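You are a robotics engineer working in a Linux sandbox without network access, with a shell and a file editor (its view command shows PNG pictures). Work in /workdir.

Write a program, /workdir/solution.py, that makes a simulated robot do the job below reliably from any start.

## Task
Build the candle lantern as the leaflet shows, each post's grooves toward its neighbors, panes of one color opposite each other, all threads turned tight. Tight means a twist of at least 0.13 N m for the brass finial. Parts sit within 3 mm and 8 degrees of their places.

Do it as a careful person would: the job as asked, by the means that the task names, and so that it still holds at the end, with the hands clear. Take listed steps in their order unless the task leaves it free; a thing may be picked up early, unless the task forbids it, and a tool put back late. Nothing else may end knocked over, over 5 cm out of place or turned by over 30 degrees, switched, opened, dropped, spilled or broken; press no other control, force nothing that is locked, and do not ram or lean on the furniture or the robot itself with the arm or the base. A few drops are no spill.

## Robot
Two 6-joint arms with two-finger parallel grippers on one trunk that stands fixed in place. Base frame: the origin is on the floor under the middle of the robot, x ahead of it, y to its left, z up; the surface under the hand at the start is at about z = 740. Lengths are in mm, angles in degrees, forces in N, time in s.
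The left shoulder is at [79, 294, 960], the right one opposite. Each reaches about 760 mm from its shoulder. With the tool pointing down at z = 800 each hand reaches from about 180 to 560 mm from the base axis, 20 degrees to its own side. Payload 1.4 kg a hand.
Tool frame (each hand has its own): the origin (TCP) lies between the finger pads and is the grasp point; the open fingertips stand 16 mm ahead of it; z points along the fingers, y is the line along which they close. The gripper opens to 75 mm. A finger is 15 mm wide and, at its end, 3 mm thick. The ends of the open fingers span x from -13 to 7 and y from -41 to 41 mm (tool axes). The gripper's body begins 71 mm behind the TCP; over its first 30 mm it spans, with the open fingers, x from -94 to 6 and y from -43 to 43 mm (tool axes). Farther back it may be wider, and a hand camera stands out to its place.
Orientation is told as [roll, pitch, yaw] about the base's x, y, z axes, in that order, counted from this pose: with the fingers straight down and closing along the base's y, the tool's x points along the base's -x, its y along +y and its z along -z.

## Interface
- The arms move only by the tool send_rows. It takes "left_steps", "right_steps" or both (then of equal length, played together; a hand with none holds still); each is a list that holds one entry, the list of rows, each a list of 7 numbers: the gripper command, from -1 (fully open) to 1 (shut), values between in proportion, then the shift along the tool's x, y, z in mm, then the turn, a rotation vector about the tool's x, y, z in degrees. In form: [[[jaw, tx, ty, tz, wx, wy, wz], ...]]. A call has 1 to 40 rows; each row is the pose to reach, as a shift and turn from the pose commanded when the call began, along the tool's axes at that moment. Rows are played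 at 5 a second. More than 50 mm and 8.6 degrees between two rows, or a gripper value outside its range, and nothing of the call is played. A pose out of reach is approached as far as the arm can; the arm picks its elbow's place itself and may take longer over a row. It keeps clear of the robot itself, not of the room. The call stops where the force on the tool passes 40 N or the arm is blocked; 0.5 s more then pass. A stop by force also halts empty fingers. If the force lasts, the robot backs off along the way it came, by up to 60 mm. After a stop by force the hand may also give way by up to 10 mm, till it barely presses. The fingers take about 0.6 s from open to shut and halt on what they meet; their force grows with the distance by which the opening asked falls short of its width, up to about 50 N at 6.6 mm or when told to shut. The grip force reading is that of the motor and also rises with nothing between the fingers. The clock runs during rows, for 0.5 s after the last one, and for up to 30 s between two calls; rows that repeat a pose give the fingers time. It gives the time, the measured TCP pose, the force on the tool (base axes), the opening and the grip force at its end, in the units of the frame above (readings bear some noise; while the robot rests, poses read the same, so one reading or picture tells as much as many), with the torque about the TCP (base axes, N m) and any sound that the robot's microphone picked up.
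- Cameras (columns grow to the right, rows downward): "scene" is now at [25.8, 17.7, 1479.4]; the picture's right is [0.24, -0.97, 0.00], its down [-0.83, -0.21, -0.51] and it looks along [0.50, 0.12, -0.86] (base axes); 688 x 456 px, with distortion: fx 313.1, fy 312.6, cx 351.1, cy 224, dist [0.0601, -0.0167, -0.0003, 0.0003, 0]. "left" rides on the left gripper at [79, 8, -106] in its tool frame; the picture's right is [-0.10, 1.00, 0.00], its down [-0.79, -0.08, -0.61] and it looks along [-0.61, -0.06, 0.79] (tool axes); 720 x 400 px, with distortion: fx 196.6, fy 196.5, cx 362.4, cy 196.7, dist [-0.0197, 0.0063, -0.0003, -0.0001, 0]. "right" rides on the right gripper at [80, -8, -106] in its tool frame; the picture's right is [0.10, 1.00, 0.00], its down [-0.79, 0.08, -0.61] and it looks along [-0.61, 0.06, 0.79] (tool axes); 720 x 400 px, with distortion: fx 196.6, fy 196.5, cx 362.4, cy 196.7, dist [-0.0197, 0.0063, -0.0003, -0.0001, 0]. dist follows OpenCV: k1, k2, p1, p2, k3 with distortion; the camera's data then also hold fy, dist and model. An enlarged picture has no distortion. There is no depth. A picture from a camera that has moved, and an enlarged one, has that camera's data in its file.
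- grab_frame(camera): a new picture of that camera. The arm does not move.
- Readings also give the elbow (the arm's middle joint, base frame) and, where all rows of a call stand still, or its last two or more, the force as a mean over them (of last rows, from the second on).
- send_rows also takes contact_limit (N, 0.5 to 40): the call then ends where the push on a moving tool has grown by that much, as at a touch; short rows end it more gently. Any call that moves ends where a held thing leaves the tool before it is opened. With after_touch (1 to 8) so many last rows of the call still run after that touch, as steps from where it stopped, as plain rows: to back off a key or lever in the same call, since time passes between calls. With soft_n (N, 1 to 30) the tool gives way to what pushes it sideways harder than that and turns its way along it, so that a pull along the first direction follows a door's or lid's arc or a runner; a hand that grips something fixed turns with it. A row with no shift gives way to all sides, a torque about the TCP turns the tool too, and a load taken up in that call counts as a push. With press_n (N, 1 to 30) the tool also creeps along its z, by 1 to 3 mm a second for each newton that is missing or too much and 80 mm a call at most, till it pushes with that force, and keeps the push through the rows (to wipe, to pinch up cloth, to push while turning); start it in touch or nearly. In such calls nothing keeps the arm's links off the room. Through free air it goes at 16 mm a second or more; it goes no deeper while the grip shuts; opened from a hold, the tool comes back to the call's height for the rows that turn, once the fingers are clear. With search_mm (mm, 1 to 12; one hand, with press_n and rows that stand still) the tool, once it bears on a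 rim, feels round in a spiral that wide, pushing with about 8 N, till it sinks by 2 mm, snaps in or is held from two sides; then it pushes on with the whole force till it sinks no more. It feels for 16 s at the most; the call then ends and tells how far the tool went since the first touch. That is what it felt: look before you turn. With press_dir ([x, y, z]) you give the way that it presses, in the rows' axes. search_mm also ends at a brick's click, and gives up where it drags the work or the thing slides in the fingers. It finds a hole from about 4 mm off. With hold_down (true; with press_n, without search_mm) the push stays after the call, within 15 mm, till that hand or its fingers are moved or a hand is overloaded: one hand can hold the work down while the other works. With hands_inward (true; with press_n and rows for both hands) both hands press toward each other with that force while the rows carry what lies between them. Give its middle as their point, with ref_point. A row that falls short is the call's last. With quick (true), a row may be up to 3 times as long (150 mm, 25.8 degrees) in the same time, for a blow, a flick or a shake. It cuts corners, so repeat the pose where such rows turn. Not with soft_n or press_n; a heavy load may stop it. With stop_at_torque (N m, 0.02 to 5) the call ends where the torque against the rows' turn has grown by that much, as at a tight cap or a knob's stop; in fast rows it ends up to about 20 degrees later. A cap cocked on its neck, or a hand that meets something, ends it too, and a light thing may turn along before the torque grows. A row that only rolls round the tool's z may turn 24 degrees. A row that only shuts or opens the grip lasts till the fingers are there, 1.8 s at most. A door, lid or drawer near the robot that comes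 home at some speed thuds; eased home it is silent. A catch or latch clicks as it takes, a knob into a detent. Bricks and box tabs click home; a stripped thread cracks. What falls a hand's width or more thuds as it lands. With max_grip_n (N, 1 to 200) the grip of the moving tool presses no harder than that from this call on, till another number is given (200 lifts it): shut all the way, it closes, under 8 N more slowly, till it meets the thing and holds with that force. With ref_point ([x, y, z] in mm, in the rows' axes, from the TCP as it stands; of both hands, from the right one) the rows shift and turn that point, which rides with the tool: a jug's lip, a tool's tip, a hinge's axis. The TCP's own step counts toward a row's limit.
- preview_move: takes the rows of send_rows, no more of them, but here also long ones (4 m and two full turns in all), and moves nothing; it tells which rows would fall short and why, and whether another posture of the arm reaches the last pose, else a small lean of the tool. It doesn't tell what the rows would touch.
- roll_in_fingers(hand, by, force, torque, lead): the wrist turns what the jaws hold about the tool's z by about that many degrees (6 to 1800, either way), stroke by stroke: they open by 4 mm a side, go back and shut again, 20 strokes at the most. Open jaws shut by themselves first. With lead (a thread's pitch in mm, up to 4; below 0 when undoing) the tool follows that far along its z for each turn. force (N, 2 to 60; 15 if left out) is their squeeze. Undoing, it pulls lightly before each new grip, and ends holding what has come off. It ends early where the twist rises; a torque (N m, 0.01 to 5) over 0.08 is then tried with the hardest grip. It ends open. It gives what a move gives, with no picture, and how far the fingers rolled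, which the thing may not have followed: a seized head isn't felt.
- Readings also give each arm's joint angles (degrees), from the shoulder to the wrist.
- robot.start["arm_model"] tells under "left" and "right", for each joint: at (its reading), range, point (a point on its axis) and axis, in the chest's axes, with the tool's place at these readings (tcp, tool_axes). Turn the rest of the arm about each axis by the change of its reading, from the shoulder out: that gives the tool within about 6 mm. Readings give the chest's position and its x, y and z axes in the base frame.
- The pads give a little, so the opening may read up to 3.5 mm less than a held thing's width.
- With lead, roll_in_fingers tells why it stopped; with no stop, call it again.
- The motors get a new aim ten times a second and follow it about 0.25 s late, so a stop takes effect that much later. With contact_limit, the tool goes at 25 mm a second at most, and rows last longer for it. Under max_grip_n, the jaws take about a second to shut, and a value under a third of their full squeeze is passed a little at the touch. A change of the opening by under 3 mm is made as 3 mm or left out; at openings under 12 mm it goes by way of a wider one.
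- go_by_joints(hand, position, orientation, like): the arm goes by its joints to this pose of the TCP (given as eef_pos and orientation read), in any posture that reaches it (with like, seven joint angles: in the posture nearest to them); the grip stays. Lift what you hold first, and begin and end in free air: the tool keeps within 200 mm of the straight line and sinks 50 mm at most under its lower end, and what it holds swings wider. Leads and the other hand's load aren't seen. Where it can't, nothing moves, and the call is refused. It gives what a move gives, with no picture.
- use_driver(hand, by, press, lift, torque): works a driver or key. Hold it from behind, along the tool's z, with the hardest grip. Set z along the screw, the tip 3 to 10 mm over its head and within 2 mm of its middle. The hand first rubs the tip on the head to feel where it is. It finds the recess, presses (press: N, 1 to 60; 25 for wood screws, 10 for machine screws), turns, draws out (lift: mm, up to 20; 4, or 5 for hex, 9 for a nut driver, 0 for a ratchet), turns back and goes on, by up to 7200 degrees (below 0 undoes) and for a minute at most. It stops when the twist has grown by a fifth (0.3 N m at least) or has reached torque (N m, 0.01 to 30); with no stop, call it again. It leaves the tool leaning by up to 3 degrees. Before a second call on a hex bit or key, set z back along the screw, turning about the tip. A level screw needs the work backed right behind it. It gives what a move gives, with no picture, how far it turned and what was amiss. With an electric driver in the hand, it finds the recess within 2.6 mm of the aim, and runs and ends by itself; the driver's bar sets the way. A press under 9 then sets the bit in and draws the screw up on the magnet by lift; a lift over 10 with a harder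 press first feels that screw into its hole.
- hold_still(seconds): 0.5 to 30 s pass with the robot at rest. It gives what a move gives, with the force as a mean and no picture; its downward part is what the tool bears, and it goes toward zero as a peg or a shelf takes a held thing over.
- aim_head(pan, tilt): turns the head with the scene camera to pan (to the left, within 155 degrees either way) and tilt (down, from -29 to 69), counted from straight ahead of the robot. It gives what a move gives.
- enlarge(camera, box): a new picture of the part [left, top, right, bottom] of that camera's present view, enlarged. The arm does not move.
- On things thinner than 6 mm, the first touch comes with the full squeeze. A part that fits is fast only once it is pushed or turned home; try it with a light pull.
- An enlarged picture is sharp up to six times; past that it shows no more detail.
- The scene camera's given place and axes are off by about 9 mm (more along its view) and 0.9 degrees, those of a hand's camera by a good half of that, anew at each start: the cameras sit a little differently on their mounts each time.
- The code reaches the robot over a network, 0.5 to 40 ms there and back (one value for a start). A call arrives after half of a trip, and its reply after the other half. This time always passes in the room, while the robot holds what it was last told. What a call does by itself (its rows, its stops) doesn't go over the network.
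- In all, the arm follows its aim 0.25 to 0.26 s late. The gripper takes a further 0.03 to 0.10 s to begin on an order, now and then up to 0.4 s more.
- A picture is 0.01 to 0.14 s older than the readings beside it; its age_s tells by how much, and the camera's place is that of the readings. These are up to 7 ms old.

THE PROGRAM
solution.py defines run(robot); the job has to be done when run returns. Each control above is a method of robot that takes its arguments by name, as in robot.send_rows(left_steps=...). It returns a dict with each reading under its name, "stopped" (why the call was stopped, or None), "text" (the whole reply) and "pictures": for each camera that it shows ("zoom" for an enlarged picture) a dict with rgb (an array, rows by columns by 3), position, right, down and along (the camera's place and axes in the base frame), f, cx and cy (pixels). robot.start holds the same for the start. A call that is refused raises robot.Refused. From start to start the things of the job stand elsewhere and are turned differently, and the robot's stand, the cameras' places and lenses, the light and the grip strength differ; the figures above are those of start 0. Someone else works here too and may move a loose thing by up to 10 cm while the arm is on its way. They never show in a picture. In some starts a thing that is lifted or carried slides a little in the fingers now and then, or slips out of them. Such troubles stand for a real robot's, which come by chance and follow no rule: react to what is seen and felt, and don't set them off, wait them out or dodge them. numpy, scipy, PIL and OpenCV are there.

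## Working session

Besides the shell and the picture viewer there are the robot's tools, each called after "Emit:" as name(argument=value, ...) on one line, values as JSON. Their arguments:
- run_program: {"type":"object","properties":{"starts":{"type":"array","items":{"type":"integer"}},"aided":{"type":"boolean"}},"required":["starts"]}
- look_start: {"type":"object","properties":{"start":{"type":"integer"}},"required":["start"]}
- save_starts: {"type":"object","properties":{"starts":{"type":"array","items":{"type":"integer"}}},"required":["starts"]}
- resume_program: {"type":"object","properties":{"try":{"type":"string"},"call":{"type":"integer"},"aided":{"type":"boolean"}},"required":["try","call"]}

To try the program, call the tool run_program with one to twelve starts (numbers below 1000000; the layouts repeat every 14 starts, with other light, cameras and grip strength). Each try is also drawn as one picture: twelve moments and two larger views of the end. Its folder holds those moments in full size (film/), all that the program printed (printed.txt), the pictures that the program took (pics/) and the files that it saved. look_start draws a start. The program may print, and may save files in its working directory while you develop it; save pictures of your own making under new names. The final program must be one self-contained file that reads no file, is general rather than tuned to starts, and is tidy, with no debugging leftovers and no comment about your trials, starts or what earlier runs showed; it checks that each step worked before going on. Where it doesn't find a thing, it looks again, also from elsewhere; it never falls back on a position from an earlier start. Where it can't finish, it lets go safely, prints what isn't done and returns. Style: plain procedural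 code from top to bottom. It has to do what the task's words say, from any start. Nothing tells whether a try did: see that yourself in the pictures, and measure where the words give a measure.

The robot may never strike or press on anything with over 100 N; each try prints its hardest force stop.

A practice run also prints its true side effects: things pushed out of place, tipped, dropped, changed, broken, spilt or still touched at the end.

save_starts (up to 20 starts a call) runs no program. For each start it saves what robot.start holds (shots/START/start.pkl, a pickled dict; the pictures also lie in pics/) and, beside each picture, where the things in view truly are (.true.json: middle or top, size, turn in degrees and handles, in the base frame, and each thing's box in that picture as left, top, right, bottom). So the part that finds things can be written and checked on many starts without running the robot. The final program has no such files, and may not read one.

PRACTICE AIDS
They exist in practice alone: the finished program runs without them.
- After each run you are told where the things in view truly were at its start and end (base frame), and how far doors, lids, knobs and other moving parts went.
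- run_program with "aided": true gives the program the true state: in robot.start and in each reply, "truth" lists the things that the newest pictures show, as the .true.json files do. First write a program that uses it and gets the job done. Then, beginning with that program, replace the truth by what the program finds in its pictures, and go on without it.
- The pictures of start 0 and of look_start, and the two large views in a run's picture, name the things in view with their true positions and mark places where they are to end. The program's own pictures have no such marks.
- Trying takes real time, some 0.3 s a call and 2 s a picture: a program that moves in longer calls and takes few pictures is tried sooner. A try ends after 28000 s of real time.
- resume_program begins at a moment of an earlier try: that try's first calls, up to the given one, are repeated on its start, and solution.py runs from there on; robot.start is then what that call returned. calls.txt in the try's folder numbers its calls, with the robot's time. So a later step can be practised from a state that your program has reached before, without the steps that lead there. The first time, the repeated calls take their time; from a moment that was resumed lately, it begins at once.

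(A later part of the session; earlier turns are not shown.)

```bash
cd /workdir/src; cat p8_act.py p8z_turn.py
```

```text
# ---------------------------------------------------------------- taking and placing

ROUND = ('cup', 'candle', 'finial')
SLIDE = np.array([3, .5, 3, 1, 3, 1])


def leeway(body, unsure):
    """How far a body may lie from where the model has it."""
    turn = 1e-3 if body.kind in ROUND else 1.5
    if body.parent is None:
        return on_table(3, turn)
    if body.parent.kind == 'rack':
        return np.array([1, .3, 1e-3, 1.5, .1, .2])
    return on_table(1, 2 * turn, 3, 1) if unsure else on_table(.3, turn, .3, .2)


def look(hand, subject):
    """Fits the hands, the load and a thing on the table to new pictures of all cameras that face them."""
    arm, load = world.arms[hand], load_of(hand)
    settle(hand)
    check_hold(hand)
    held, root = family(arm.body)[1:], subject and lineage(subject)[-1]
    fixed = family(root) if root else []
    points = corners_of(held + fixed)
    hands = [h for h in SIDE if h == hand or in_view(h, hand_pose(h), points).mean() > .3]
    pictures = [snap(h, points, 16) for h in hands] + [snap('scene', points, 6)]
    freedom = {**{h + ' hand': np.repeat((1, .25), 3) for h in hands}, **{b.name: leeway(b, b is subject) for b in fixed}}
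    if load:
        freedom[arm.grip.name] = SLIDE
    before = {name: world.bodies[name].local for name in freedom}
    for doubt in (1, 2.5, 4):
        if root and doubt > 1:
            search(pictures, fixed, root, leeway(root, True) * doubt, 5, 400)
        if load:
            fit(pictures, fixed, freedom, (6, 4))
            search(pictures, held, arm.grip, SLIDE * doubt * .7, 5, 400)
        result = fit(pictures, fixed + held, freedom, (6, 4, 3, 2, 1.5, 1.2))
        missing = [b for b in (load, root, subject) if b and (result.share[b.name] < .5 or result.count[b.name] < 12)]
        if not missing:
            for h in hands:
                errors = world.arms[h].errors
                errors.root = hand_pose(h) @ inverse(before[h + ' hand']) @ errors.root
            return pictures
        for name, local in before.items():
            world.bodies[name].local = local
    raise Trouble('the %s is not where it was' % missing[0].name)


def watch(hand, points, across, postures):
    """Brings this hand's camera to where it sees points at the other hand's work, looking along across if it can.

    It keeps clear of the other arm in these postures. Where it finds no such place, it stays where it is.
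    """
    middle = points.mean(0)
    T, joints = random_hand_poses(hand, middle + (-200, -260, 0), middle + (200, 260, 200), 30000)
    eyes = (T @ world.bodies[hand].local)[:, :3, 3]
    sights = (middle - eyes) / length(middle - eyes)[:, None]
    costs = (1 - np.abs(sights @ across)) + np.abs(length(middle - eyes) - 230) / 400 + np.maximum(20 - slack(hand, joints), 0) / 50
    costs[~in_view(hand, T, points).all(-1)] = np.inf
    best = np.argsort(costs)[:min(np.isfinite(costs).sum(), 300)]
    mover, around = loaded_bulk(hand), surroundings(hand, postures=postures)
    best = best[in_sight(eyes[best], points, around, 120).all(-1)]
    for i in best[clearance(hand, joints[best], mover, around, 45) > 40][:3]:
        if try_travel(hand, joints[i], 30):
            settle(hand)
            return


def check_hold(hand):
    """Notices a load that has left the fingers."""
    load = load_of(hand)
    if load and world.arms[hand].opening < HANDLING[load.kind].width - 4.2:
        load.parent, load.local = None, NOWHERE
        raise Trouble('the %s slipped out of the fingers' % load.name)


def feel_way(hand, T, step, limit):
    """Moves the tool straight to T, or until something is in the way. Gives the distance that is left."""
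    left = length(hand_pose(hand)[:3, 3] - T[:3, 3])
    while glide(hand, T, step, contact_limit=limit):
        check_hold(hand)
        before, left = left, length(hand_pose(hand)[:3, 3] - T[:3, 3])
        if before - left < 3 or left < 5:
            return left
    return 0.


def slide_to(hand, T, step=15.):
    stopped = glide(hand, T, step)
    check_hold(hand)
    if stopped:
        raise Trouble('the %s arm was stopped: %s' % (hand, stopped))


def reach_down(hand, body, T, hover):
    """Lowers the open fingers from this height over the grasp T to either side of a body."""
    slide_to(hand, raised(T, hover - 5))
    if feel_way(hand, raised(T, 5), 5, 6) > 3 or feel_way(hand, T, 1.5, 4) > 3.5:
        raise Trouble('something is in the way of the fingers at the %s' % body.name)


def pinch(hand, body, force):
    set_jaws(hand, 0, 1, max_grip_n=force)
    rest()
    if not -4.2 < world.arms[hand].opening - HANDLING[body.kind].width < 2.5:
        raise Trouble('the fingers did not get the %s' % body.name)


def take(body, plan):
    """Grips a body. Gives the height to which it has to be lifted."""
    hand, how = plan.hand, HANDLING[body.kind]
    arm, hover = world.arms[hand], hover_height(body, where(body) @ plan.grasp, body.parent)
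    park(OTHER[hand])
    set_jaws(hand, how.opening)
    travel(hand, joints_for(hand, raised(where(body) @ plan.grasp, hover)))
    pictures = look(hand, body)
    if body.kind == 'post' and face_grooves(pictures, body):
        raise Trouble('the %s faces another way' % body.name)
    reach_down(hand, body, where(body) @ plan.grasp, hover)
    pinch(hand, body, how.force)
    height = max(lift_height(body), hover)
    arm.grip.local = pose()
    attach(body, arm.grip)
    return height


def let_go(hand, parent):
    """Opens the fingers and lifts them clear of what they held."""
    body = load_of(hand)
    set_jaws(hand, HANDLING[body.kind].opening, 2)
    attach(body, parent)
    if parent is None:
        body.local = upright((*spot(body)[:2], TABLE), yaw_of(where(body)))
    slide_to(hand, raised(aim_of(hand), hover_height(body, hand_pose(hand), parent)), 10)


def miss_of(body, parent, target):
    """How far a body lies from its target: shift and turn in the target's frame."""
    miss = inverse(in_room(parent, target)) @ where(body)
    return to_six(miss @ upright(yaw=-yaw_of(miss)) if body.kind in ROUND else miss)


def set_in(hand, goal, target):
    """Lines the load up over its place, feels it in and lowers it all the way."""
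    body = load_of(hand)

    def over(height):
        return raised(in_room(goal.parent, target), height) @ grasp_of(hand)

    hover = approach_height(body, in_room(goal.parent, target), grasp_of(hand), goal.parent)
    travel(hand, joints_for(hand, over(hover)))
    if goal.entry:
        mouth = apply(raised(in_room(goal.parent, target), goal.entry - 25), prism(body.shape.box[:4, :2] * .5, 0, 60))
        watch(OTHER[hand], mouth, over(0)[:3, 1], joints_for(hand, over(np.linspace(0, hover, 4))))
    look(hand, goal.parent)
    if hover > goal.entry + 40:
        slide_to(hand, over(hover - 4), 5)
        feel_way(hand, over(goal.entry + 14), 8, 6)
        look(hand, goal.parent)
    for attempt in range(8 if goal.entry else 0):
        line_up(hand, goal, target, over)
        aside = pose(np.append(world.random.normal(0, .25 * min(attempt, 4), 2), 0))
        feel_way(hand, aside @ over(goal.entry + 2.5), 3, 3)
        feel_way(hand, aside @ over(max(goal.entry - 8, -1)), 1.5, 3)
        look(hand, goal.parent)
        if miss_of(body, goal.parent, target)[2] < goal.entry - 2.2:
            break
        slide_to(hand, raised(aim_of(hand), 6), 5)
    else:
        if goal.entry:
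            raise Trouble('the %s does not go in' % body.name)
    seat(hand, over)


def line_up(hand, goal, target, over):
    """Brings the load to just above its place, until the pictures show it in line."""
    body = load_of(hand)
    for _ in range(4):
        slide_to(hand, over(max(miss_of(body, goal.parent, target)[2] - 1, goal.entry + 5)), 5)
        feel_way(hand, over(goal.entry + 5), 4, 4)
        look(hand, goal.parent)
        if length(miss_of(body, goal.parent, target)[:2]) < 1:
            break


def seat(hand, over):
    """Lowers the load until it stands."""
    if hand_pose(hand)[2, 3] > over(9)[2, 3] and feel_way(hand, over(7), 5, 8) > 5:
        raise Trouble('the %s sticks' % load_of(hand).name)
    feel_way(hand, over(-2), 1.5, 4)


def shift_directly(hand, goal, target):
    """Lifts the load a little, if at all, and moves it straight to its place."""
    start, grasp = where(load_of(hand)), grasp_of(hand)
    end = in_room(goal.parent, target)
    way = np.concatenate([between(start, raised(start, goal.entry), 3), raised(between(start, end, 8, 5), goal.entry)])
    stopped = play(hand, joints_for(hand, way @ grasp))
    check_hold(hand)
    if stopped:
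        raise Trouble('the %s arm was stopped: %s' % (hand, stopped))
    if goal.entry:
        look(hand, goal.parent)
        seat(hand, lambda height: raised(in_room(goal.parent, target), height) @ grasp_of(hand))


def carry(body, goal, plan):
    """Takes a body, unless it is in a hand already, brings it to its target and looks at the result."""
    hand = plan.hand
    height = 0 if holder_of(body) else take(body, plan)
    if goal.direct:
        shift_directly(hand, goal, plan.target)
    else:
        slide_to(hand, raised(aim_of(hand), height), 6)
        set_in(hand, goal, plan.target)
    let_go(hand, goal.parent)
    look(hand, body)


def regroup():
    """After trouble: frees empty fingers, lifts the hands and looks over the table again."""
    for hand, arm in world.arms.items():
        try:
            check_hold(hand)
        except Trouble as trouble:
            print(trouble)
        if not load_of(hand) and arm.jaw > .99:
            set_jaws(hand, min(arm.opening + 16, 75), 2)
        if hand_pose(hand)[2, 3] < TABLE + 200:
            glide(hand, raised(hand_pose(hand), 40), 8, contact_limit=10)
    resurvey()


def persist(step, *arguments):
    """Repeats a step until it has nothing left to do. A step gives True when it has acted."""
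    troubles, troubled = 0, False
    for _ in range(40):
        try:
            if troubled:
                regroup()
            troubled = False
            if not step(*arguments):
                return
        except Trouble as trouble:
            troubles, troubled = troubles + 1, True
            if troubles > 9:
                raise
            print('Trying again:', trouble)
    raise Trouble('the step does not come to an end')


# ---------------------------------------------------------------- screwing a finial down

TIGHT, LAST_TURN, STROKE_STEP = .19, 15., 7.5


def plan_strokes(finial):
    """The hand, the grasp and the angle for the longest strokes round a finial on its rod."""
    yaws, options = np.arange(360, -360, -STROKE_STEP), []
    for hand in SIDE:
        mover, around = hand_bulk(hand, HANDLING['finial'].opening), surroundings(hand, [finial], [])
        for tilt in (0, 10, 20, 30):
            grasps = pinches([(0, 0, 7)], yaws, [tilt], 2.5)
            T = pose(spot(finial)) @ grasps
            free = (slack(hand, joints_for(hand, T)) > 7) & (slack(hand, joints_for(hand, raised(T, 50))) > 3)
            free[free] = clearance(hand, joints_for(hand, T[free]), mover, around, 10) > 1
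            run = max(np.split(np.arange(len(yaws)), np.flatnonzero(~free)), key=len)[1:30]
            if len(run) > 8:
                options.append(Record(hand=hand, grasps=grasps[run], angle=(len(run) - 1) * STROKE_STEP, merit=len(run) - tilt / 10))
    if not options:
        raise Trouble('there is no room to turn the %s' % finial.name)
    return max(options, key=lambda option: option.merit)


def turn_about(hand, centre, angle, step, **options):
    """Turns the hand about the upright line through centre, clockwise from above."""
    count = max(int(np.ceil(abs(angle) / step)), 1)
    turns = pose(centre) @ upright(yaw=-angle * np.arange(1, count + 1) / count) @ pose(-centre)
    stopped = play(hand, joints_for(hand, turns @ aim_of(hand)), **options)
    if stopped and 'torque' not in stopped:
        raise Trouble('the %s arm was stopped: %s' % (hand, stopped))
    return stopped


def felt_twist(hand):
    """The mean of several readings of the torque about the vertical."""
    readings = []
    for _ in range(6):
        rest()
        readings.append(world.reply[hand + '_ft_torque'][2])
    return np.mean(readings)


def screw_down(finial):
    """Turns a finial stroke by stroke until it is tight. The grip is so light that it slips before the thread suffers."""
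    plan, how = plan_strokes(finial), HANDLING['finial']
    hand, arm, force = plan.hand, world.arms[plan.hand], how.force

    def start():
        return pose(spot(finial)) @ plan.grasps[0]

    park(OTHER[hand])
    set_jaws(hand, how.opening)
    travel(hand, joints_for(hand, raised(start(), 50)))
    watch(OTHER[hand], corners_of([finial]), start()[:3, 1], joints_for(hand, pose(spot(finial)) @ plan.grasps[::3]))
    look(hand, finial)
    reach_down(hand, finial, start(), 50)
    for _ in range(int(4300 / plan.angle)):
        look(hand, finial)
        slide_to(hand, start())
        pinch(hand, finial, force)
        low = finial.local[2, 3] < FRAME_SEAT[2, 3] + FRAME_HEIGHT + 1
        twist = 0
        if turn_about(hand, spot(finial), plan.angle - LAST_TURN * low, STROKE_STEP, stop_at_torque=.12) or low:
            turned = -yaw_of(hand_pose(hand) @ inverse(start())) % 360
            turn_about(hand, spot(finial), min(LAST_TURN, plan.angle + 4 - turned), 3)
            twist = felt_twist(hand)
        set_jaws(hand, how.opening)
        if twist > .07:
            twist -= felt_twist(hand)
            finial.tight = twist > TIGHT
            force = min(force * 1.25, 45) if twist > .07 else force
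        if finial.tight:
            break
        turn_about(hand, spot(finial), -((-yaw_of(aim_of(hand) @ inverse(start())) + 30) % 360 - 30), 3 * STROKE_STEP, quick=True)
    slide_to(hand, raised(aim_of(hand), 50), 10)
    look(hand, finial)
    if not finial.tight:
        raise Trouble('the %s does not become tight' % finial.name)
```

```bash
cd /workdir/src; cat p9_job.py x_dev.py e_turn.py rs.sh mk.sh ed.py
```

```text
# ---------------------------------------------------------------- the job

QUARTERS = upright(yaw=np.arange(0., 360, 90))
ANY_TURN = upright(yaw=ALL_ROUND)
CUP_SEAT = pose((0, 0, RECESS_FLOOR))
CANDLE_SEAT = raised(CUP_SEAT, CUP_FLOOR)
POST_SEATS = QUARTERS @ pose((-ROD_PITCH, -ROD_PITCH, POCKET_FLOOR))
PANE_SEATS = QUARTERS @ pose((0, ROD_PITCH, BASE_TOP))
FRAME_SEAT = pose((0, 0, POCKET_FLOOR + POST_HEIGHT))
FINIAL_SEATS = raised(POST_SEATS, ROD_TOP - POCKET_FLOOR - ENTRY['finial'])
SITE_MIDDLE = np.array([335., 0, TABLE])
TWINS = {'post': QUARTERS[:1], 'frame': QUARTERS, 'pink pane': QUARTERS[::2], 'teal pane': QUARTERS[::2],
         'cup': ANY_TURN, 'candle': ANY_TURN, 'finial': ANY_TURN}


def need(body):
    if not found(body):
        raise Trouble('the %s is not in sight' % body.name)
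    return body


def move_best(bodies, goal):
    """Carries the one of these bodies to the goal for which that is easiest. Gives whether there was a way."""
    bodies = [b for b in bodies if holder_of(b)] or [b for b in bodies if found(b)]
    plans = [(choose(body, goal), body) for body in bodies]
    plans = [(plan, body) for plan, body in plans if plan]
    if plans:
        plan, body = min(plans, key=lambda pair: pair[0].cost)
        carry(body, goal, plan)
    return bool(plans)


def footprint(body, T):
    outline = line_points(rim(body.shape.box[:4, :2], 0), 12)[0]
    return apply(T, np.vstack([outline, outline * .5]))


def set_aside(body, keep_free):
    """Puts a body down on a free part of the table within easy reach."""
    places = WORK_AREA[(room_on_table(WORK_AREA) > body.shape.radius + 25) & (np.abs(distance_to_arms(WORK_AREA) - 370) < 130)]
    places = places[(np.abs(places - keep_free)[:, :2].max(1) > 115 + body.shape.radius) & (np.abs(places[:, 1]) < 470) & (places[:, 0] > 230)]
    room = floor_points([body]).query(places[:, :2])[0] - body.shape.radius
    costs = length(places - spot(body)) / 300 + np.maximum(70 - room, 0) / 20 + (np.abs(places[:, 1]) < 130) * (places[:, 0] > keep_free[0])
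    best = np.argsort(np.where(room > 12, costs, np.inf))[:160:20]
    best = best[room[best] > 12]
    turns = upright(yaw=yaw_of(where(body)) + ALL_ROUND[::2])
    goal = targets(None, pose(places[best])[:, None] @ turns, costs=np.repeat(costs[best], len(turns)))
    if not move_best([body], goal):
        raise Trouble('there is no way to set the %s aside' % body.name)


def choose_site():
    """A place for the base that both arms reach well and where few things have to make room."""
    base = world.bodies['base']
    sites = SITE_MIDDLE + np.stack(np.meshgrid(np.arange(-35, 90, 10), np.arange(-80, 81, 10), 0), -1).reshape(-1, 3)
    costs = (length(sites - SITE_MIDDLE) / 70) ** 2 + 100. * (room_on_table(footprint(base, pose(sites))).min(-1) < 12)
    for body in things():
        if body.parent is None and found(body) and body is not base:
            gap = site_gap(body, sites)
            if body.kind in ROUND + ('frame',):
                costs += 1.5 * (gap < 30)
            else:
                costs += 100. * (gap < 15) + (np.maximum(110 - gap, 0) / 50) ** 2
    return sites[costs.argmin()]


def site_gap(body, sites):
    return np.abs(footprint(body, where(body)) - sites[..., None, :])[..., :2].max(-1).min(-1) - 70


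def stand_base():
    """Brings the base to where both arms reach it, square to the robot."""
    base = need(world.bodies['base'])
    held = [load_of(hand) for hand in SIDE if load_of(hand)]
    if not held and length(spot(base) - world.site) < 25 and abs(wrap(yaw_of(where(base)), 90)) < 7:
        return False
    in_the_way = [b for b in things(*ROUND, 'frame') if found(b) and b.parent is None and site_gap(b, world.site) < 25]
    first = (held + in_the_way + [base])[0]
    if first is not base:
        set_aside(first, world.site)
    elif not move_best([base], targets(None, pose(world.site) @ QUARTERS)):
        raise Trouble('there is no way to move the base')
    return True


def in_lantern(*kinds):
    return [b for b in things(*kinds) if b.parent is world.bodies['base']]


def seated(body, seat):
    miss = miss_of(body, world.bodies['base'], seat @ TWINS[body.kind][np.abs(wrap(yaw_of(inverse(seat @ TWINS[body.kind]) @ body.local))).argmin()])
    sunk = 8 * (body.kind == 'finial')
    return length(miss[:2]) < 2.6 and -2.2 - sunk < miss[2] < 2.2 and length(miss[3:5]) < 5 and abs(miss[5]) < 6


def vacant(seats, parts):
    return np.array([seat for seat in seats if all(length(b.local[:2, 3] - seat[:2, 3]) > 30 for b in parts)]).reshape(-1, 4, 4)


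def fit_parts(kind, seats):
    """Sets the next part of this kind into one of the seats."""
    base = need(world.bodies['base'])
    right = [b for b in in_lantern(kind) if any(seated(b, seat) for seat in seats)]
    if len(right) == len(things(kind)):
        return False
    wrong = [b for b in in_lantern(kind) if not any(b is r for r in right)]
    loose = wrong or [b for b in things(kind) if b.parent is not base]
    goal = targets(base, vacant(seats, right)[:, None] @ TWINS[kind], ENTRY[kind])
    if not move_best(loose, goal):
        bring_nearer(need(max(loose, key=found)))
    return True


def bring_nearer(body):
    if body.parent is world.bodies['rack']:
        drag_rack()
    elif body.kind in ROUND + ('frame',):
        set_aside(body, spot(world.bodies['base']))
    else:
        raise Trouble('there is no way to reach the %s' % body.name)


def fit_posts():
    """Puts the next post on a rod, or turns one that is on its rod until its grooves face its neighbours."""
    base, posts = need(world.bodies['base']), in_lantern('post')
    for post in posts:
        seat = POST_SEATS[length(POST_SEATS[:, :2, 3] - post.local[:2, 3]).argmin()]
        if not seated(post, seat):
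            left = wrap(yaw_of(seat) - yaw_of(post.local))
            turns = [0] if abs(left) < 135 else [0, 90, -90]
            goal = targets(base, seat @ upright(yaw=np.array(turns, float)), 8, 2. * np.sign(np.abs(turns)), True)
            if not move_best([post], goal):
                raise Trouble('there is no way to turn the %s' % post.name)
            return True
    if len(posts) == 4:
        return False
    seats = vacant(POST_SEATS, posts)
    goal = targets(base, seats[:, None] @ QUARTERS, ENTRY['post'], np.tile((0, 3, 4, 3), len(seats)))
    if not move_best([b for b in things('post') if b.parent is not base], goal):
        raise Trouble('there is no way to bring a post')
    return True


def fit_panes(kind):
    """Panes of one colour go opposite each other."""
    sides = PANE_SEATS
    for pane in in_lantern(*PANES)[:1]:
        side = length(PANE_SEATS[:, :2, 3] - pane.local[:2, 3]).argmin()
        sides = PANE_SEATS[(side + (pane.kind != kind)) % 2::2]
    return fit_parts(kind, sides)


def rack_goal(ends, costs):
    """Those of the poses to which the rack can be dragged straight without touching anything."""
    rack = world.bodies['rack']
    ways = where(rack) @ from_six(to_six(inverse(where(rack)) @ ends)[:, None] * np.linspace(.2, 1, 5)[:, None])
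    points = footprint(rack, ways)
    gaps = floor_points([rack]).query(points[..., :2], distance_upper_bound=50)[0].min(-1)
    free = (gaps > np.linspace(4, 14, 5)).all(-1) & (room_on_table(points).min((1, 2)) > 5)
    best = np.argsort(np.where(free, costs, np.inf))[:min(free.sum(), 40)]
    return targets(None, ends[best], 0, costs[best], True)


def drag_rack():
    """Drags the rack just so far that all its panes are within reach."""
    rack = world.bodies['rack']
    moves = world.random.uniform(-1, 1, (1500, 3)) * (300, 300, 45) * world.random.uniform(.2, 1, (1500, 1))
    ends = upright(spot(rack) + moves * (1, 1, 0), yaw_of(where(rack)) + moves[:, 2])
    costs = length(moves * (1, 1, 3)) / 100
    grasps = pinches([(0, 0, PANE_HEIGHT - 12)], (0, 180), range(0, 50, 15), 0)
    for pane in family(rack)[1:]:
        picks = ends[:, None] @ pane.local @ grasps
        picks = np.stack([picks, raised(picks, 45)], -3)
        costs += np.min([strain(hand, picks).min(-1) for hand in SIDE], 0) / 2
    if not move_best([rack], rack_goal(ends[np.isfinite(costs)], costs[np.isfinite(costs)])):
        raise Trouble('there is no way to draw the rack nearer')


def return_rack():
    rack = need(world.bodies['rack'])
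    miss = miss_of(rack, None, world.rack_home)
    if length(miss[:2]) < 32 and abs(miss[5]) < 16 and not holder_of(rack):
        return False
    moves = world.random.uniform(-1, 1, (200, 3)) * (16, 16, 9)
    if not move_best([rack], rack_goal(world.rack_home @ upright(moves * (1, 1, 0), moves[:, 2]), length(moves) / 30)):
        raise Trouble('there is no way to push the rack back')
    return True


def tighten_finials():
    loose = [finial for finial in in_lantern('finial') if not finial.tight]
    if loose:
        screw_down(loose[0])
    return bool(loose)


def prepare():
    first_survey()
    world.rack_home = where(world.bodies['rack'])
    for hand in SIDE:
        calibrate(hand)
    resurvey()
    world.site = choose_site()


STEPS = [('stand the base within reach', stand_base),
         ('set the cup into the recess', fit_parts, 'cup', CUP_SEAT[None]),
         ('stand the candle in the cup', fit_parts, 'candle', CANDLE_SEAT[None]),
         ('slide the posts onto the rods', fit_posts),
         ('slide in the pink panes', fit_panes, 'pink pane'),
         ('slide in the teal panes', fit_panes, 'teal pane'),
         ('put the rack back', return_rack),
         ('lay on the top frame', fit_parts, 'frame', FRAME_SEAT[None]),
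         ('put on the finials', fit_parts, 'finial', FINIAL_SEATS),
         ('turn the finials tight', tighten_finials)]


def run(robot):
    begin(robot)
    prepare()
    for _, step, *arguments in STEPS:
        persist(step, *arguments)
    for hand in SIDE:
        park(hand)


# ---- dev hooks
import pickle, time, os
np.set_printoptions(precision=1, suppress=True, linewidth=200)
LOG = []; STATES = {}; DEV = Record(calls=0, t0=time.time(), pics=[], out=None)
def say(*a):
    if DEV.out: DEV.out.write('%4d %4.0fs ' % (DEV.calls, world.reply['clock']) + ' '.join(map(str, a)) + '\n'); DEV.out.flush()
def state():
    return pickle.dumps(dict(bodies={n: (b.kind, b.local, b.parent and b.parent.name, {k: v for k, v in vars(b).items() if k not in ('name', 'kind', 'local', 'parent', 'shape')}) for n, b in world.bodies.items()},
        arms={h: {k: (vars(v) if k == 'errors' else v) for k, v in vars(a).items() if k not in ('body', 'grip')} for h, a in world.arms.items()},
        lenses={c: vars(l) for c, l in world.lenses.items()}, reply={a: v for a, v in world.reply.items() if a not in ('pictures', 'text', 'truth')},
        rest={k: v for k, v in vars(world).items() if k not in ('bodies', 'arms', 'lenses', 'reply', 'robot', 'last', 'note', 'truth')}))
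def restore(s):
    s = pickle.loads(s); world.bodies = {}; vars(world).update(s['rest']); world.reply = s['reply']; world.lenses = {c: Record(**l) for c, l in s['lenses'].items()}
    for n, (k, T, p, x) in s['bodies'].items(): vars(add_body(n, k, T)).update(x)
    for n, (k, T, p, x) in s['bodies'].items(): world.bodies[n].parent = p and world.bodies[p]
    world.arms = {h: Record(**dict(a, errors=Record(**a['errors'])), body=world.bodies[h + ' hand'], grip=world.bodies[h + ' grip']) for h, a in s['arms'].items()}
    note_readings()
_command = command
def command(name, **k):
    r = _command(name, **k); DEV.calls += 1
    if DEV.calls > getattr(DEV, 'last_call', 1e9): raise KeyError('enough')
    if 'truth' in r: world.truth = r['truth']
    if name == 'enlarge':
        p = r['pictures']['zoom']; DEV.pics.append(dict({a: p[a] for a in ('f', 'cx', 'cy', 'position', 'right', 'down', 'along')}, cam=k['camera'], rgb=cv2.imencode('.jpg', p['rgb'], [1, 93])[1]))
    else:
        snd = [l for l in r['text'].splitlines() if not l.startswith(('left_', 'right_', 'clock', 'chest', 'head', 'stopped')) and 'joints allow' not in l]
        if r['stopped'] or snd: say('   STOP', (r['stopped'] or '').split('(')[0][8:] + 'touch' if 'as was asked' in (r['stopped'] or '') else r['stopped'], snd or '', *[world.arms[h].force for h in SIDE if h + '_steps' in k])
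    return r
def traced(name, before=None, after=None, keep=False):
    f = globals()[name]
    def g(*a, **k):
        if before: say(name, *before(*a, **k))
        st, n, calls = keep and state(), len(DEV.pics), DEV.calls
        try:
            r = f(*a, **k)
            if after: say('  ' + name, *after(r, *a, **k))
            return r
        except Trouble as t:
            say('  ' + name, 'TROUBLE', t); raise
        finally:
            if keep: LOG.append(dict(f=name, call=calls, args=[getattr(x, 'name', x if isinstance(x, str) else None) for x in a], state=st, pics=DEV.pics[n:], after=state()))
    globals()[name] = g
def dev_look(r, hand, subject):
    res = DEV.fit; arm = world.arms[hand]; load = load_of(hand); o = [hand[0], 'n%d' % len(r)]
    for b in {id(x): x for x in (load, subject and lineage(subject)[-1], subject) if x}.values(): o.append('%s %.2f/%d' % (b.name, res.share[b.name], res.count[b.name]))
    o += ['drift %.1f/%.1f' % tuple(length(to_six(inverse(tool_at0(hand)) @ hand_pose(hand)).reshape(2, 3))), 'off %.1f' % length(read_pose(hand)[:3, 3] - arm.aim[:3, 3])]
    if load: o += ['slide', to_six(arm.grip.local)]
    if load and getattr(DEV, 'goal', None): o += ['miss', miss_of(load, DEV.goal[0].parent, DEV.goal[1])]
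    elif subject: o += ['at', to_six(subject.local)]
    return o
_fit = fit
def fit(*a, **k):
    DEV.fit = _fit(*a, **k); return DEV.fit
def tool_at0(hand): return arm_errors(hand, world.arms[hand].errors.values).root @ chain(hand, world.arms[hand].joints)[0]
def dev_carry(body, goal, plan):
    DEV.goal = (goal, plan.target); STATES[DEV.calls] = state()
    return body.name, plan.hand, 'tilt %.0f cost %.1f' % (np.degrees(np.arccos(np.clip(-plan.grasp[2, 2], -1, 1))), plan.cost), 'to', to_six(plan.target), 'real %d' % (time.time() - DEV.t0)
def dev_start():
    DEV.out = open('trace.txt', 'w')
    traced('look', None, dev_look, True); traced('carry', dev_carry); traced('regroup', lambda: ())
    traced('find', None, lambda r, p, b: (b.name, spot(b), '%.2f' % DEV.fit.overall)); traced('watch', None, lambda r, h, p, a, q: (h, 'dist %.0f along %.2f' % (length(spot(world.bodies[h]) - p.mean(0)), abs(a @ (spot(world.bodies[h]) - p.mean(0))) / length(spot(world.bodies[h]) - p.mean(0))))); traced('resurvey', None, None, True)
    traced('feel_way', None, lambda r, h, T, s, l: ('left %.1f' % r, world.arms[h].force)); traced('take', None, lambda r, b, p: ('width', world.arms[p.hand].opening))
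    traced('calibrate', None, lambda r, h: (world.arms[h].errors.values,)); traced('travel'); traced('felt_twist', None, lambda r, h: ('%.2f' % r, 'grip', world.reply[h + '_finger_force'])); traced('screw_down', lambda f: (f.name, STATES.__setitem__(DEV.calls, state()) or '')); traced('seek_from_above', lambda l, p: ([b.name for b in l],))
    traced('persist', lambda step, *a: (step.__name__, STATES.__setitem__(DEV.calls, state()) or ''))
    for n, a in globals().get('MORE', {}).items(): traced(n, *a)
def dump():
    STATES[DEV.calls] = state()
    pickle.dump(dict(log=LOG, states=STATES), open('log.pkl', 'wb')); say('END real %d' % (time.time() - DEV.t0))
_astray = astray
def astray(hand, aim):
    r = _astray(hand, aim)
    if r: say('   ASTRAY', to_six(inverse(aim) @ read_pose(hand)), solve_joints(hand, aim), world.arms[hand].readings, [l for l in world.reply['text'].splitlines() if not l.startswith(('left_', 'right_', 'clock', 'chest', 'head'))])
    return r
_run = run
def run(robot):
    dev_start()
    try: _run(robot)
    except Exception as e:
        import traceback; say('CRASH', traceback.format_exc()); print('CRASH', repr(e)[:200])
    finally: dump()
def from_truth(t):
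    g = lambda n: [x for x in t if n in x['name']]
    at = lambda x, z=0: upright([x['centre'][0], x['centre'][1], TABLE + z], x['yaw'])
    for n in ('base', 'frame', 'cup', 'pillar'):
        for x in g(n): add_body(n.replace('pillar', 'candle'), n.replace('pillar', 'candle'), at(x))
    for i, x in enumerate(g('finial')): add_body('finial %d' % i, 'finial', at(x))
    for n, par, z in (('grooved', 'holder', 12), ('pane', 'rack', 8)):
        if not g(n): continue
        p = add_body(par, par, upright([*np.mean([x['centre'] for x in g(n)], 0)[:2], TABLE], g(n)[0]['yaw']))
        for i, x in enumerate(g(n)):
            k = 'post' if n == 'grooved' else x['name']
            b = add_body('%s %d' % (k, i), k, at(x, z)); attach(b, p)
            if z == 8: y = min(SLOTS, key=lambda y: abs(y - b.local[1, 3])); b.local = pose((0, y, 8), about([1, 0, 0], -2.2 * np.sign(b.local[1, 3] - y)))
def draw(picture, bodies=None, scale=1, pixels=4):
    im = cv2.resize(np.clip(picture.rgb, 0, 255).astype(np.uint8), None, fx=scale, fy=scale, interpolation=cv2.INTER_CUBIC); faces = blockers(picture)
    for b in bodies or things():
        seen, n = edges_in(picture, b, faces, pixels)
        for x, y in np.round((project(picture, seen) + .5) * scale - .5).astype(int): im[y, x] = (0, 255, 255) if 'teal' not in b.kind else (255, 0, 0)
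    return im
def tq(h): return world.reply[h + '_ft_torque'][2] * 100
def lag(h): return yaw_of(read_pose(h) @ inverse(world.arms[h].aim))
def _run(robot):
    begin(robot)
    for a in world.arms.values(): a.calibrated = True
    finial = in_lantern('finial')[1]
    plan = plan_strokes(finial); hand = plan.hand; arm = world.arms[hand]
    start = lambda: pose(spot(finial)) @ plan.grasps[6]
    travel(hand, joints_for(hand, raised(start(), 50))); look(hand, finial); reach_down(hand, finial, start(), 50)
    pinch(hand, finial, 8)
    for k in range(14):
        look(hand, finial) if k % 3 == 0 else None
        set_jaws(hand, 38); turn_about(hand, spot(finial), -((-yaw_of(aim_of(hand) @ inverse(start())) + 90) % 360 - 90), 22, quick=True); slide_to(hand, start()); pinch(hand, finial, 10)
        if turn_about(hand, spot(finial), 160, 7.5, stop_at_torque=.1): break
    set_jaws(hand, 38); turn_about(hand, spot(finial), -((-yaw_of(aim_of(hand) @ inverse(start())) + 90) % 360 - 90), 22, quick=True)
    for force in (10, 15, 20, 25, 30, 40, 200):
        look(hand, finial); slide_to(hand, start()); pinch(hand, finial, force); ts = []
        for _ in range(8):
            turn_about(hand, spot(finial), 5, 2.5); ts.append((tq(hand), lag(hand)))
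        say('force', force, world.reply[hand + '_finger_force'], arm.force, '\n', np.array(ts).T); ts = []
        for _ in range(6): rest(); ts.append((tq(hand), lag(hand)))
        say('   hold\n', np.array(ts).T); set_jaws(hand, 38); look(hand, world.bodies['base'])
    slide_to(hand, raised(aim_of(hand), 50), 10)
# rs.sh run start call [exp.py] : build a solution.py that resumes from a logged state
cat > /tmp/e_resume.py <<P
def begin(robot):
    d = pickle.load(open('/workdir/runs/$(printf %03d $1)_start$2/log.pkl', 'rb')); world.robot = robot; restore(d['states'][$3]); DEV.calls = $3
def prepare(): pass
P
[ -n "$4" ] && cat $4 >> /tmp/e_resume.py
sh mk.sh /tmp/e_resume.py
cd /workdir/src; cat p[0-9]*.py x_dev.py $1 > ../solution.py; python3 -m py_compile ../solution.py
def sub(f,a,b):
    f='/workdir/src/'+f; s=open(f).read(); assert a in s,(f,a); open(f,'w').write(s.replace(a,b,1))
def redef(f,name,text):
    import re
    f='/workdir/src/'+f; s=open(f).read(); m=re.search(r'^def %s\(.*?(?=^\S|\Z)'%name,s,re.S|re.M) 
    m=re.search(r'^def %s\(.*?\n(?=\n\n\S|\n*\Z)'%name,s,re.S|re.M); assert m,name
    open(f,'w').write(s[:m.start()]+text.strip('\n')+'\n'+s[m.end():])
```

```bash
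cd /workdir/src; cat p4_see.py
```

```text
# ---------------------------------------------------------------- pictures

def camera_pose(picture):
    u, _, v = np.linalg.svd(np.column_stack([picture['right'], picture['down'], picture['along']]))
    return pose(picture['position'], u @ v)


def window(camera, points, pad):
    """The middle and half size of the part of a camera's view that holds these points."""
    lens = world.lenses[camera]
    seen = apply(inverse(where(world.bodies[camera])), points)
    slope = np.clip(seen[:, :2] / np.maximum(seen[:, 2:], 1), -2.2, 2.2)
    pixels = np.clip(slope * (1 + lens.k1 * (slope ** 2).sum(1, keepdims=True)) * lens.f + lens.centre, 0, lens.size)
    half = np.clip(np.ptp(pixels, axis=0) / 2 + pad, lens.size / 12, lens.size / 2)
    return np.clip((pixels.min(0) + pixels.max(0)) / 2, half, lens.size - half), half


def enlarged(camera, middle, half):
    box = np.concatenate([np.maximum(middle - half, 0), np.minimum(middle + half, world.lenses[camera].size)])
    return command('enlarge', camera=camera, box=box.tolist())['pictures']['zoom']


def snap(camera, points, pad=12.):
    """An enlarged picture of these points."""
    return as_picture(camera, enlarged(camera, *window(camera, points, pad)))


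def mosaic(camera, points):
    """A picture of these points that is joined from four enlarged ones."""
    middle, half = window(camera, points, 0)
    tiles = [enlarged(camera, middle + corner * half / 2, half / 2 + 6) for corner in CORNERS]
    f = np.mean([tile['f'] for tile in tiles])
    low = np.min([-np.array([t['cx'], t['cy']]) * f / t['f'] for t in tiles], 0)
    high = np.max([(np.array(t['rgb'].shape[1::-1]) - (t['cx'], t['cy'])) * f / t['f'] for t in tiles], 0)
    size = (high - low).astype(int)
    rgb = np.zeros((size[1], size[0], 3), np.float32)
    for tile in tiles:
        scale = f / tile['f']
        shift = np.array([[scale, 0, -tile['cx'] * scale - low[0]], [0, scale, -tile['cy'] * scale - low[1]]])
        part = cv2.warpAffine(tile['rgb'].astype(np.float32), shift, size, borderValue=(-1e4,) * 3)
        both = (part[..., 1] > 30) & (rgb[..., 1] > 30)
        gain = np.median(rgb[both] / (part[both] + 1e-3)) if both.any() else 1
        rgb = np.where(rgb > 0, rgb, np.maximum(part * gain, 0))
    return as_picture(camera, dict(rgb=rgb, f=f, cx=-low[0], cy=-low[1]))


def as_picture(camera, data):
    return Record(camera=world.bodies[camera], rgb=data['rgb'], f=data['f'], centre=np.array([data['cx'], data['cy']]),
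                  smooth=cv2.GaussianBlur(data['rgb'].astype(np.float32), (0, 0), .7), size=np.array(data['rgb'].shape[1::-1]),
                  maps={})


def corners_of(bodies):
    return np.vstack([apply(where(b), b.shape.box) for b in bodies])


def project(picture, seen):
    return seen[..., :2] / np.maximum(seen[..., 2:], 1.) * picture.f + picture.centre


def inside(picture, seen, border=3):
    pixels = project(picture, seen)
    return (seen[..., 2] > 25) & ((pixels > border) & (pixels < picture.size - 1 - border)).all(-1)


def blockers(picture):
    """The faces of all solids that may hide something in this picture, in the camera's frame."""
    back, faces = inverse(where(picture.camera)), [np.array([[0, 0, 1., 1e6]])]
    for body in world.bodies.values():
        if body.shape and found(body):
            T = back @ where(body)
            seen = apply(T, body.shape.box)
            pixels = project(picture, seen)
            if (seen[:, 2] > 0).any() and (pixels.max(0) > 0).all() and (pixels.min(0) < picture.size).all():
                faces += [f @ inverse(T) for f in body.shape.faces]
    ball = faces_of(prism(circle(BALL, count=6), -BALL, BALL))
    for hand, arm in world.arms.items():
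        if hand != picture.camera.name:
            faces += [ball @ pose(-middle) for middle in apply(back, arm_balls(hand, arm.joints))]
    return stack_faces(faces).astype(np.float32)


def unhidden(faces, seen):
    """Which points, given in the camera's frame, have a free line of sight."""
    slope = faces[..., :3] @ seen.T.astype(np.float32)
    slope[np.abs(slope) < 1e-6] = 1e-6
    cross = -(faces[..., 3:] + .3) / slope
    enter, leave = np.where(slope < 0, cross, -np.inf).max(1), np.where(slope > 0, cross, np.inf).min(1)
    return ~((enter < leave) & (enter < 1) & (enter > .1)).any(0)


def outline(form, eye, spacing):
    """Points on the edges and silhouettes of a shape as seen from eye, and their directions."""
    stride, lines = max(int(spacing), 1), []
    for x, y, low, high, radius in form.tubes:
        toward = np.arctan2(eye[1] - y, eye[0] - x)
        aside = np.arccos(min(radius / np.hypot(eye[0] - x, eye[1] - y), 1))
        for angle in (toward - aside, toward + aside):
            lines.append(prism([(x + radius * np.cos(angle), y + radius * np.sin(angle))], low, high))
    for height, radius in form.balls:
        across = np.linalg.svd([eye - height * UP])[2][1:]
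        points = circle(radius, count=20) @ across + height * UP
        lines += list(zip(points, np.roll(points, 1, 0)))
    points, ways = line_points(lines, stride)
    return np.vstack([form.points[stride // 2::stride], points]), np.vstack([form.ways[stride // 2::stride], ways])


def edges_in(picture, body, faces, pixels=7.):
    """The visible edge points of a body in the camera's frame, and the normals of the edges in the picture."""
    T = inverse(where(picture.camera)) @ where(body)
    spacing = min(pixels * length(apply(T, [body.shape.middle])[0]) / picture.f, body.shape.radius / 8)
    points, ways = outline(body.shape, inverse(T)[:3, 3], spacing)
    seen, ways = apply(T, points), ways @ T[:3, :3].T
    shown = inside(picture, seen)
    seen, ways = seen[shown], ways[shown]
    along = project(picture, seen + .1 * ways) - project(picture, seen)
    shown = unhidden(faces, seen) & (length(along) > .015 * picture.f / length(seen))
    return seen[shown], (along[shown] / length(along[shown])[:, None])[:, ::-1] * (-1, 1)


def nearest_edges(picture, pixels, normals, spread):
    """How far along each normal the likeliest edge of the picture lies, and how clear it is (0 to 1)."""
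    reach = int(np.ceil(2.5 * spread)) + 1
    steps = np.arange(-reach - 1, reach + 2)
    profile = 0
    for shift in range(-2, 3):
        grid = ((pixels + shift * normals[:, ::-1] * (1, -1))[:, None] + steps[:, None] * normals[:, None]).astype(np.float32)
        profile = profile + cv2.remap(picture.smooth, grid[..., 0], grid[..., 1], cv2.INTER_LINEAR, borderMode=cv2.BORDER_REPLICATE) / 5
    slope = length(profile[:, 2:] - profile[:, :-2]) / 2
    contrast = slope[:, 1:-1] / (cv2.blur(profile.mean(2), (9, 1), borderType=cv2.BORDER_REPLICATE)[:, 2:-2] + 25)
    peak = (slope[:, 1:-1] >= slope[:, :-2]) & (slope[:, 1:-1] > slope[:, 2:]) & (contrast > .012)
    score = peak * np.sqrt(np.minimum(contrast, .15)) * np.exp(-.5 * (steps[2:-2] / spread) ** 2)
    i, j = np.arange(len(pixels)), score.argmax(1)
    a, b, c = slope[i, j], slope[i, j + 1], slope[i, j + 2]
    offset = steps[j + 2] + np.clip(.5 * (a - c) / np.minimum(a - 2 * b + c, -1e-6), -1, 1)
    return offset, peak[i, j] * np.minimum(contrast[i, j] / .06, 1)


def fit(pictures, bodies, freedom, spreads=(4, 3, 2, 1.5, 1.2)):
    """Moves the bodies named in freedom until the edges of the given bodies lie on those in the pictures.

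    freedom holds, for each name, how far that body may be off along and about its own axes. Gives for each body the
    share of its edge points that fit and their number, and the covariance of the moves.
    """
    free = [world.bodies[name] for name in freedom]
    scale = np.concatenate([np.asarray(f, float) for f in freedom.values()])
    origins, moves = [b.local for b in free], np.zeros(len(scale))
    for spread in spreads:
        slopes, offsets, weights, owners = [np.zeros((0, len(scale)))], [[]], [[]], [[]]
        for picture in pictures:
            faces, back = blockers(picture), inverse(where(picture.camera))
            for index, body in enumerate(bodies):
                seen, normals = edges_in(picture, body, faces)
                if len(seen) == 0:
                    continue
                offset, weight = nearest_edges(picture, project(picture, seen), normals, spread)
                pull = np.column_stack([normals, -(normals * seen[:, :2]).sum(1) / seen[:, 2]]) * picture.f / seen[:, 2:]
                slope = np.zeros((len(seen), len(free), 6))
                for k, mover in enumerate(free):
                    sign = any(b is mover for b in lineage(body)) - any(b is mover for b in lineage(picture.camera))
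                    if sign:
                        T = back @ where(mover)
                        slope[:, k] = sign * np.hstack([pull @ T[:3, :3], np.radians(np.cross(seen - T[:3, 3], pull) @ T[:3, :3])])
                slopes.append(slope.reshape(len(seen), -1) * scale)
                offsets.append(offset)
                weights.append(weight)
                owners.append(np.full(len(seen), index))
        slopes, offsets, weights, owners = map(np.concatenate, (slopes, offsets, weights, owners))
        step = np.zeros(len(scale))
        for _ in range(5):
            trust = weights / (1 + (2 * (slopes @ step - offsets) / spread) ** 2) / max(spread, 2) ** 2
            knowledge = slopes.T @ (trust[:, None] * slopes) + np.eye(len(scale))
            step = np.linalg.solve(knowledge, slopes.T @ (trust * offsets) - moves)
        moves += step
        for body, origin, six in zip(free, origins, (moves * scale).reshape(-1, 6)):
            body.local = origin @ from_six(six)
    good = (np.abs(slopes @ step - offsets) < 1) & (weights > 0)
    count = {b.name: int((owners == i).sum()) for i, b in enumerate(bodies)}
    share = {b.name: good[owners == i].sum() / max(count[b.name], 1) for i, b in enumerate(bodies)}
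    return Record(share=share, count=count, overall=good.sum() / max(len(good), 1),
                  covariance=np.linalg.inv(knowledge) * np.outer(scale, scale))


# Colours beside the table's, as the logarithms of brightness, red over green and green over blue: mean and spread.
COLOURS = {'walnut': ((-.9, .26, .21), (.33, .09, .09)), 'pine': ((-.4, .14, .26), (.25, .055, .085)),
           'brass': ((-.8, .25, .85), (.7, .2, .2)), 'pink': ((-.48, .39, -.1), (.35, .16, .1)),
           'teal': ((-.6, -.55, .06), (.4, .25, .1)), 'ivory': ((-.05, .01, .03), (.25, .04, .06)),
           'table': ((-.08, 0, .01), (.17, .03, .04))}


def lookup(picture, image, seen):
    x, y = np.moveaxis(np.clip(project(picture, seen).round(), 0, picture.size - 1).astype(int), -1, 0)
    return image[y, x]


def table_colour(picture):
    """The colour of the bare table in a picture, or in the camera's last one that showed enough of it."""
    lens, T = world.lenses[picture.camera.name], where(picture.camera)
    pixels = world.random.uniform(0, picture.size - 1, (1500, 2))
    rays = np.column_stack([(pixels - picture.centre) / picture.f, np.ones(len(pixels))])
    seen = rays * (T[2, 3] - TABLE) / np.maximum(-rays @ T[2, :3], 1e-3)[:, None]
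    seen = seen[(room_on_table(apply(T, seen)) > 15) & (length(seen) < 1200)]
    colours = lookup(picture, picture.smooth, seen[unhidden(blockers(picture), seen)])
    if len(colours) > 60:
        lens.table = np.median(colours[colours.sum(1) >= np.percentile(colours.sum(1), 40)], 0)
    return lens.table


def room_on_table(points):
    """How far inside the table's edges these points lie."""
    return -(points[..., :2] @ world.table[:, :2].T + world.table[:, 2]).max(-1)


def colour_map(picture, colour):
    """For each pixel, from 0 to 1, how like this colour it is."""
    if 'features' not in picture.maps:
        red, green, blue = np.moveaxis(np.log((picture.smooth + 8) / (table_colour(picture).astype(np.float32) + 8)), -1, 0)
        picture.maps['features'] = (red + green + blue) / 3, red - green, np.minimum(green - blue, .9)
    if colour not in picture.maps:
        square = sum(((f - mean) / spread) ** 2 for f, mean, spread in zip(picture.maps['features'], *COLOURS[colour]))
        picture.maps[colour] = cv2.GaussianBlur(1 / (1 + (square / 4) ** 3), (0, 0), 1.)
    return picture.maps[colour]


def edge_map(picture, blur):
    """For each pixel and eight directions, from 0 to 1, how near an edge with that normal is."""
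    if blur not in picture.maps:
        log = np.log(picture.smooth + 25)
        gx, gy = cv2.Sobel(log, -1, 1, 0) / 8, cv2.Sobel(log, -1, 0, 1) / 8
        xx, xy, yy = (gx * gx).sum(2), (gx * gy).sum(2), (gy * gy).sum(2)
        layers = []
        for angle in np.arange(8) * np.pi / 8:
            across = np.abs(xx * np.cos(angle) ** 2 + xy * np.sin(2 * angle) + yy * np.sin(angle) ** 2)
            layer = np.clip((np.sqrt(across) - 1.5 * np.sqrt(np.abs(xx + yy - across)) - .004) / .035, 0, 1)
            layers.append(cv2.GaussianBlur(cv2.dilate(layer, np.ones((2 * int(blur / 2) + 1,) * 2)), (0, 0), blur / 2 + .3))
        picture.maps[blur] = np.dstack(layers)
    return picture.maps[blur]


def thin(points, count):
    return points[world.random.permutation(len(points))[:count]]


def template(picture, bodies, count=250):
    """What shows of the bodies, in the camera's frame: edge points with normals, and points of each colour."""
    faces, back = blockers(picture), inverse(where(picture.camera))
    edges = thin(np.vstack([np.hstack(edges_in(picture, b, faces)) for b in bodies]), count)
    ways = np.column_stack([edges[:, 4], -edges[:, 3], np.zeros(len(edges))])
    paint = {}
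    for body in bodies:
        seen = apply(back @ where(body), thin(body.shape.paint, 400) * (.92, .92, 1))
        seen = seen[inside(picture, seen)]
        on_top = apply(back @ where(body), body.shape.box)[:, 2].min()
        front = seen * np.minimum(1, max(on_top, 30) / seen[:, 2:]) if len(bodies) == 1 else seen * (1 - 4 / length(seen))[:, None]
        paint.setdefault(body.shape.colour, []).append(seen[unhidden(faces, front)])
    paint = {colour: thin(np.vstack(points), count // 2) for colour, points in paint.items()}
    return Record(edges=edges[:, :3], ways=ways, paint={c: p for c, p in paint.items() if len(p) > 5})


def match(picture, marks, moves, blur, vacant=None):
    """How well a template fits the picture's colours and its edges after each of these moves."""
    def counts(seen):
        return inside(picture, seen, 0) * (1 if vacant is None else lookup(picture, vacant, seen))

    colour, edge = np.zeros(len(moves)), np.zeros(len(moves))
    for name, points in marks.paint.items():
        seen = apply(moves, points)
        colour += (lookup(picture, colour_map(picture, name), seen) * counts(seen)).mean(-1) / len(marks.paint)
    if blur and len(marks.edges):
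        seen = apply(moves, marks.edges)
        pixels = project(picture, seen)
        sector = np.round((bearing(project(picture, apply(moves, marks.edges + marks.ways)) - pixels) + 90) / 22.5).astype(int) % 8
        x, y = np.moveaxis(np.clip(pixels.round(), 0, picture.size - 1).astype(int), -1, 0)
        edge = (edge_map(picture, blur)[y, x, sector] * counts(seen)).mean(-1)
    return colour, edge


def search(pictures, bodies, mover, spread, rounds=4, count=600):
    """Tries random moves of mover and keeps the one after which the bodies fit the pictures best."""
    views = [(p, template(p, bodies), inverse(where(p.camera)) @ where(mover)) for p in pictures]
    middle, spread = np.zeros(6), np.asarray(spread, float)
    width = spread.copy()
    for blur in [6] * (rounds - 2) + [2, 2]:
        sixes = np.vstack([np.zeros(6), middle, middle + world.random.normal(0, 1, (count, 6)) * width])
        score = -.004 * ((sixes / (spread + 1e-9)) ** 2).sum(1)
        for picture, marks, T in views:
            moves = inverse(from_six(sixes)) if mover is picture.camera else T @ from_six(sixes) @ inverse(T)
            score += sum(match(picture, marks, moves, blur)) / len(views)
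        best = sixes[np.argsort(-score)[:12]]
        middle, width = best[0], .7 * best.std(0) + .1 * width
    mover.local = mover.local @ from_six(middle)
    return score.max()


def on_table(shift, turn, lift=1e-3, lean=1e-3):
    return np.array([shift, shift, lift, lean, lean, turn])
```

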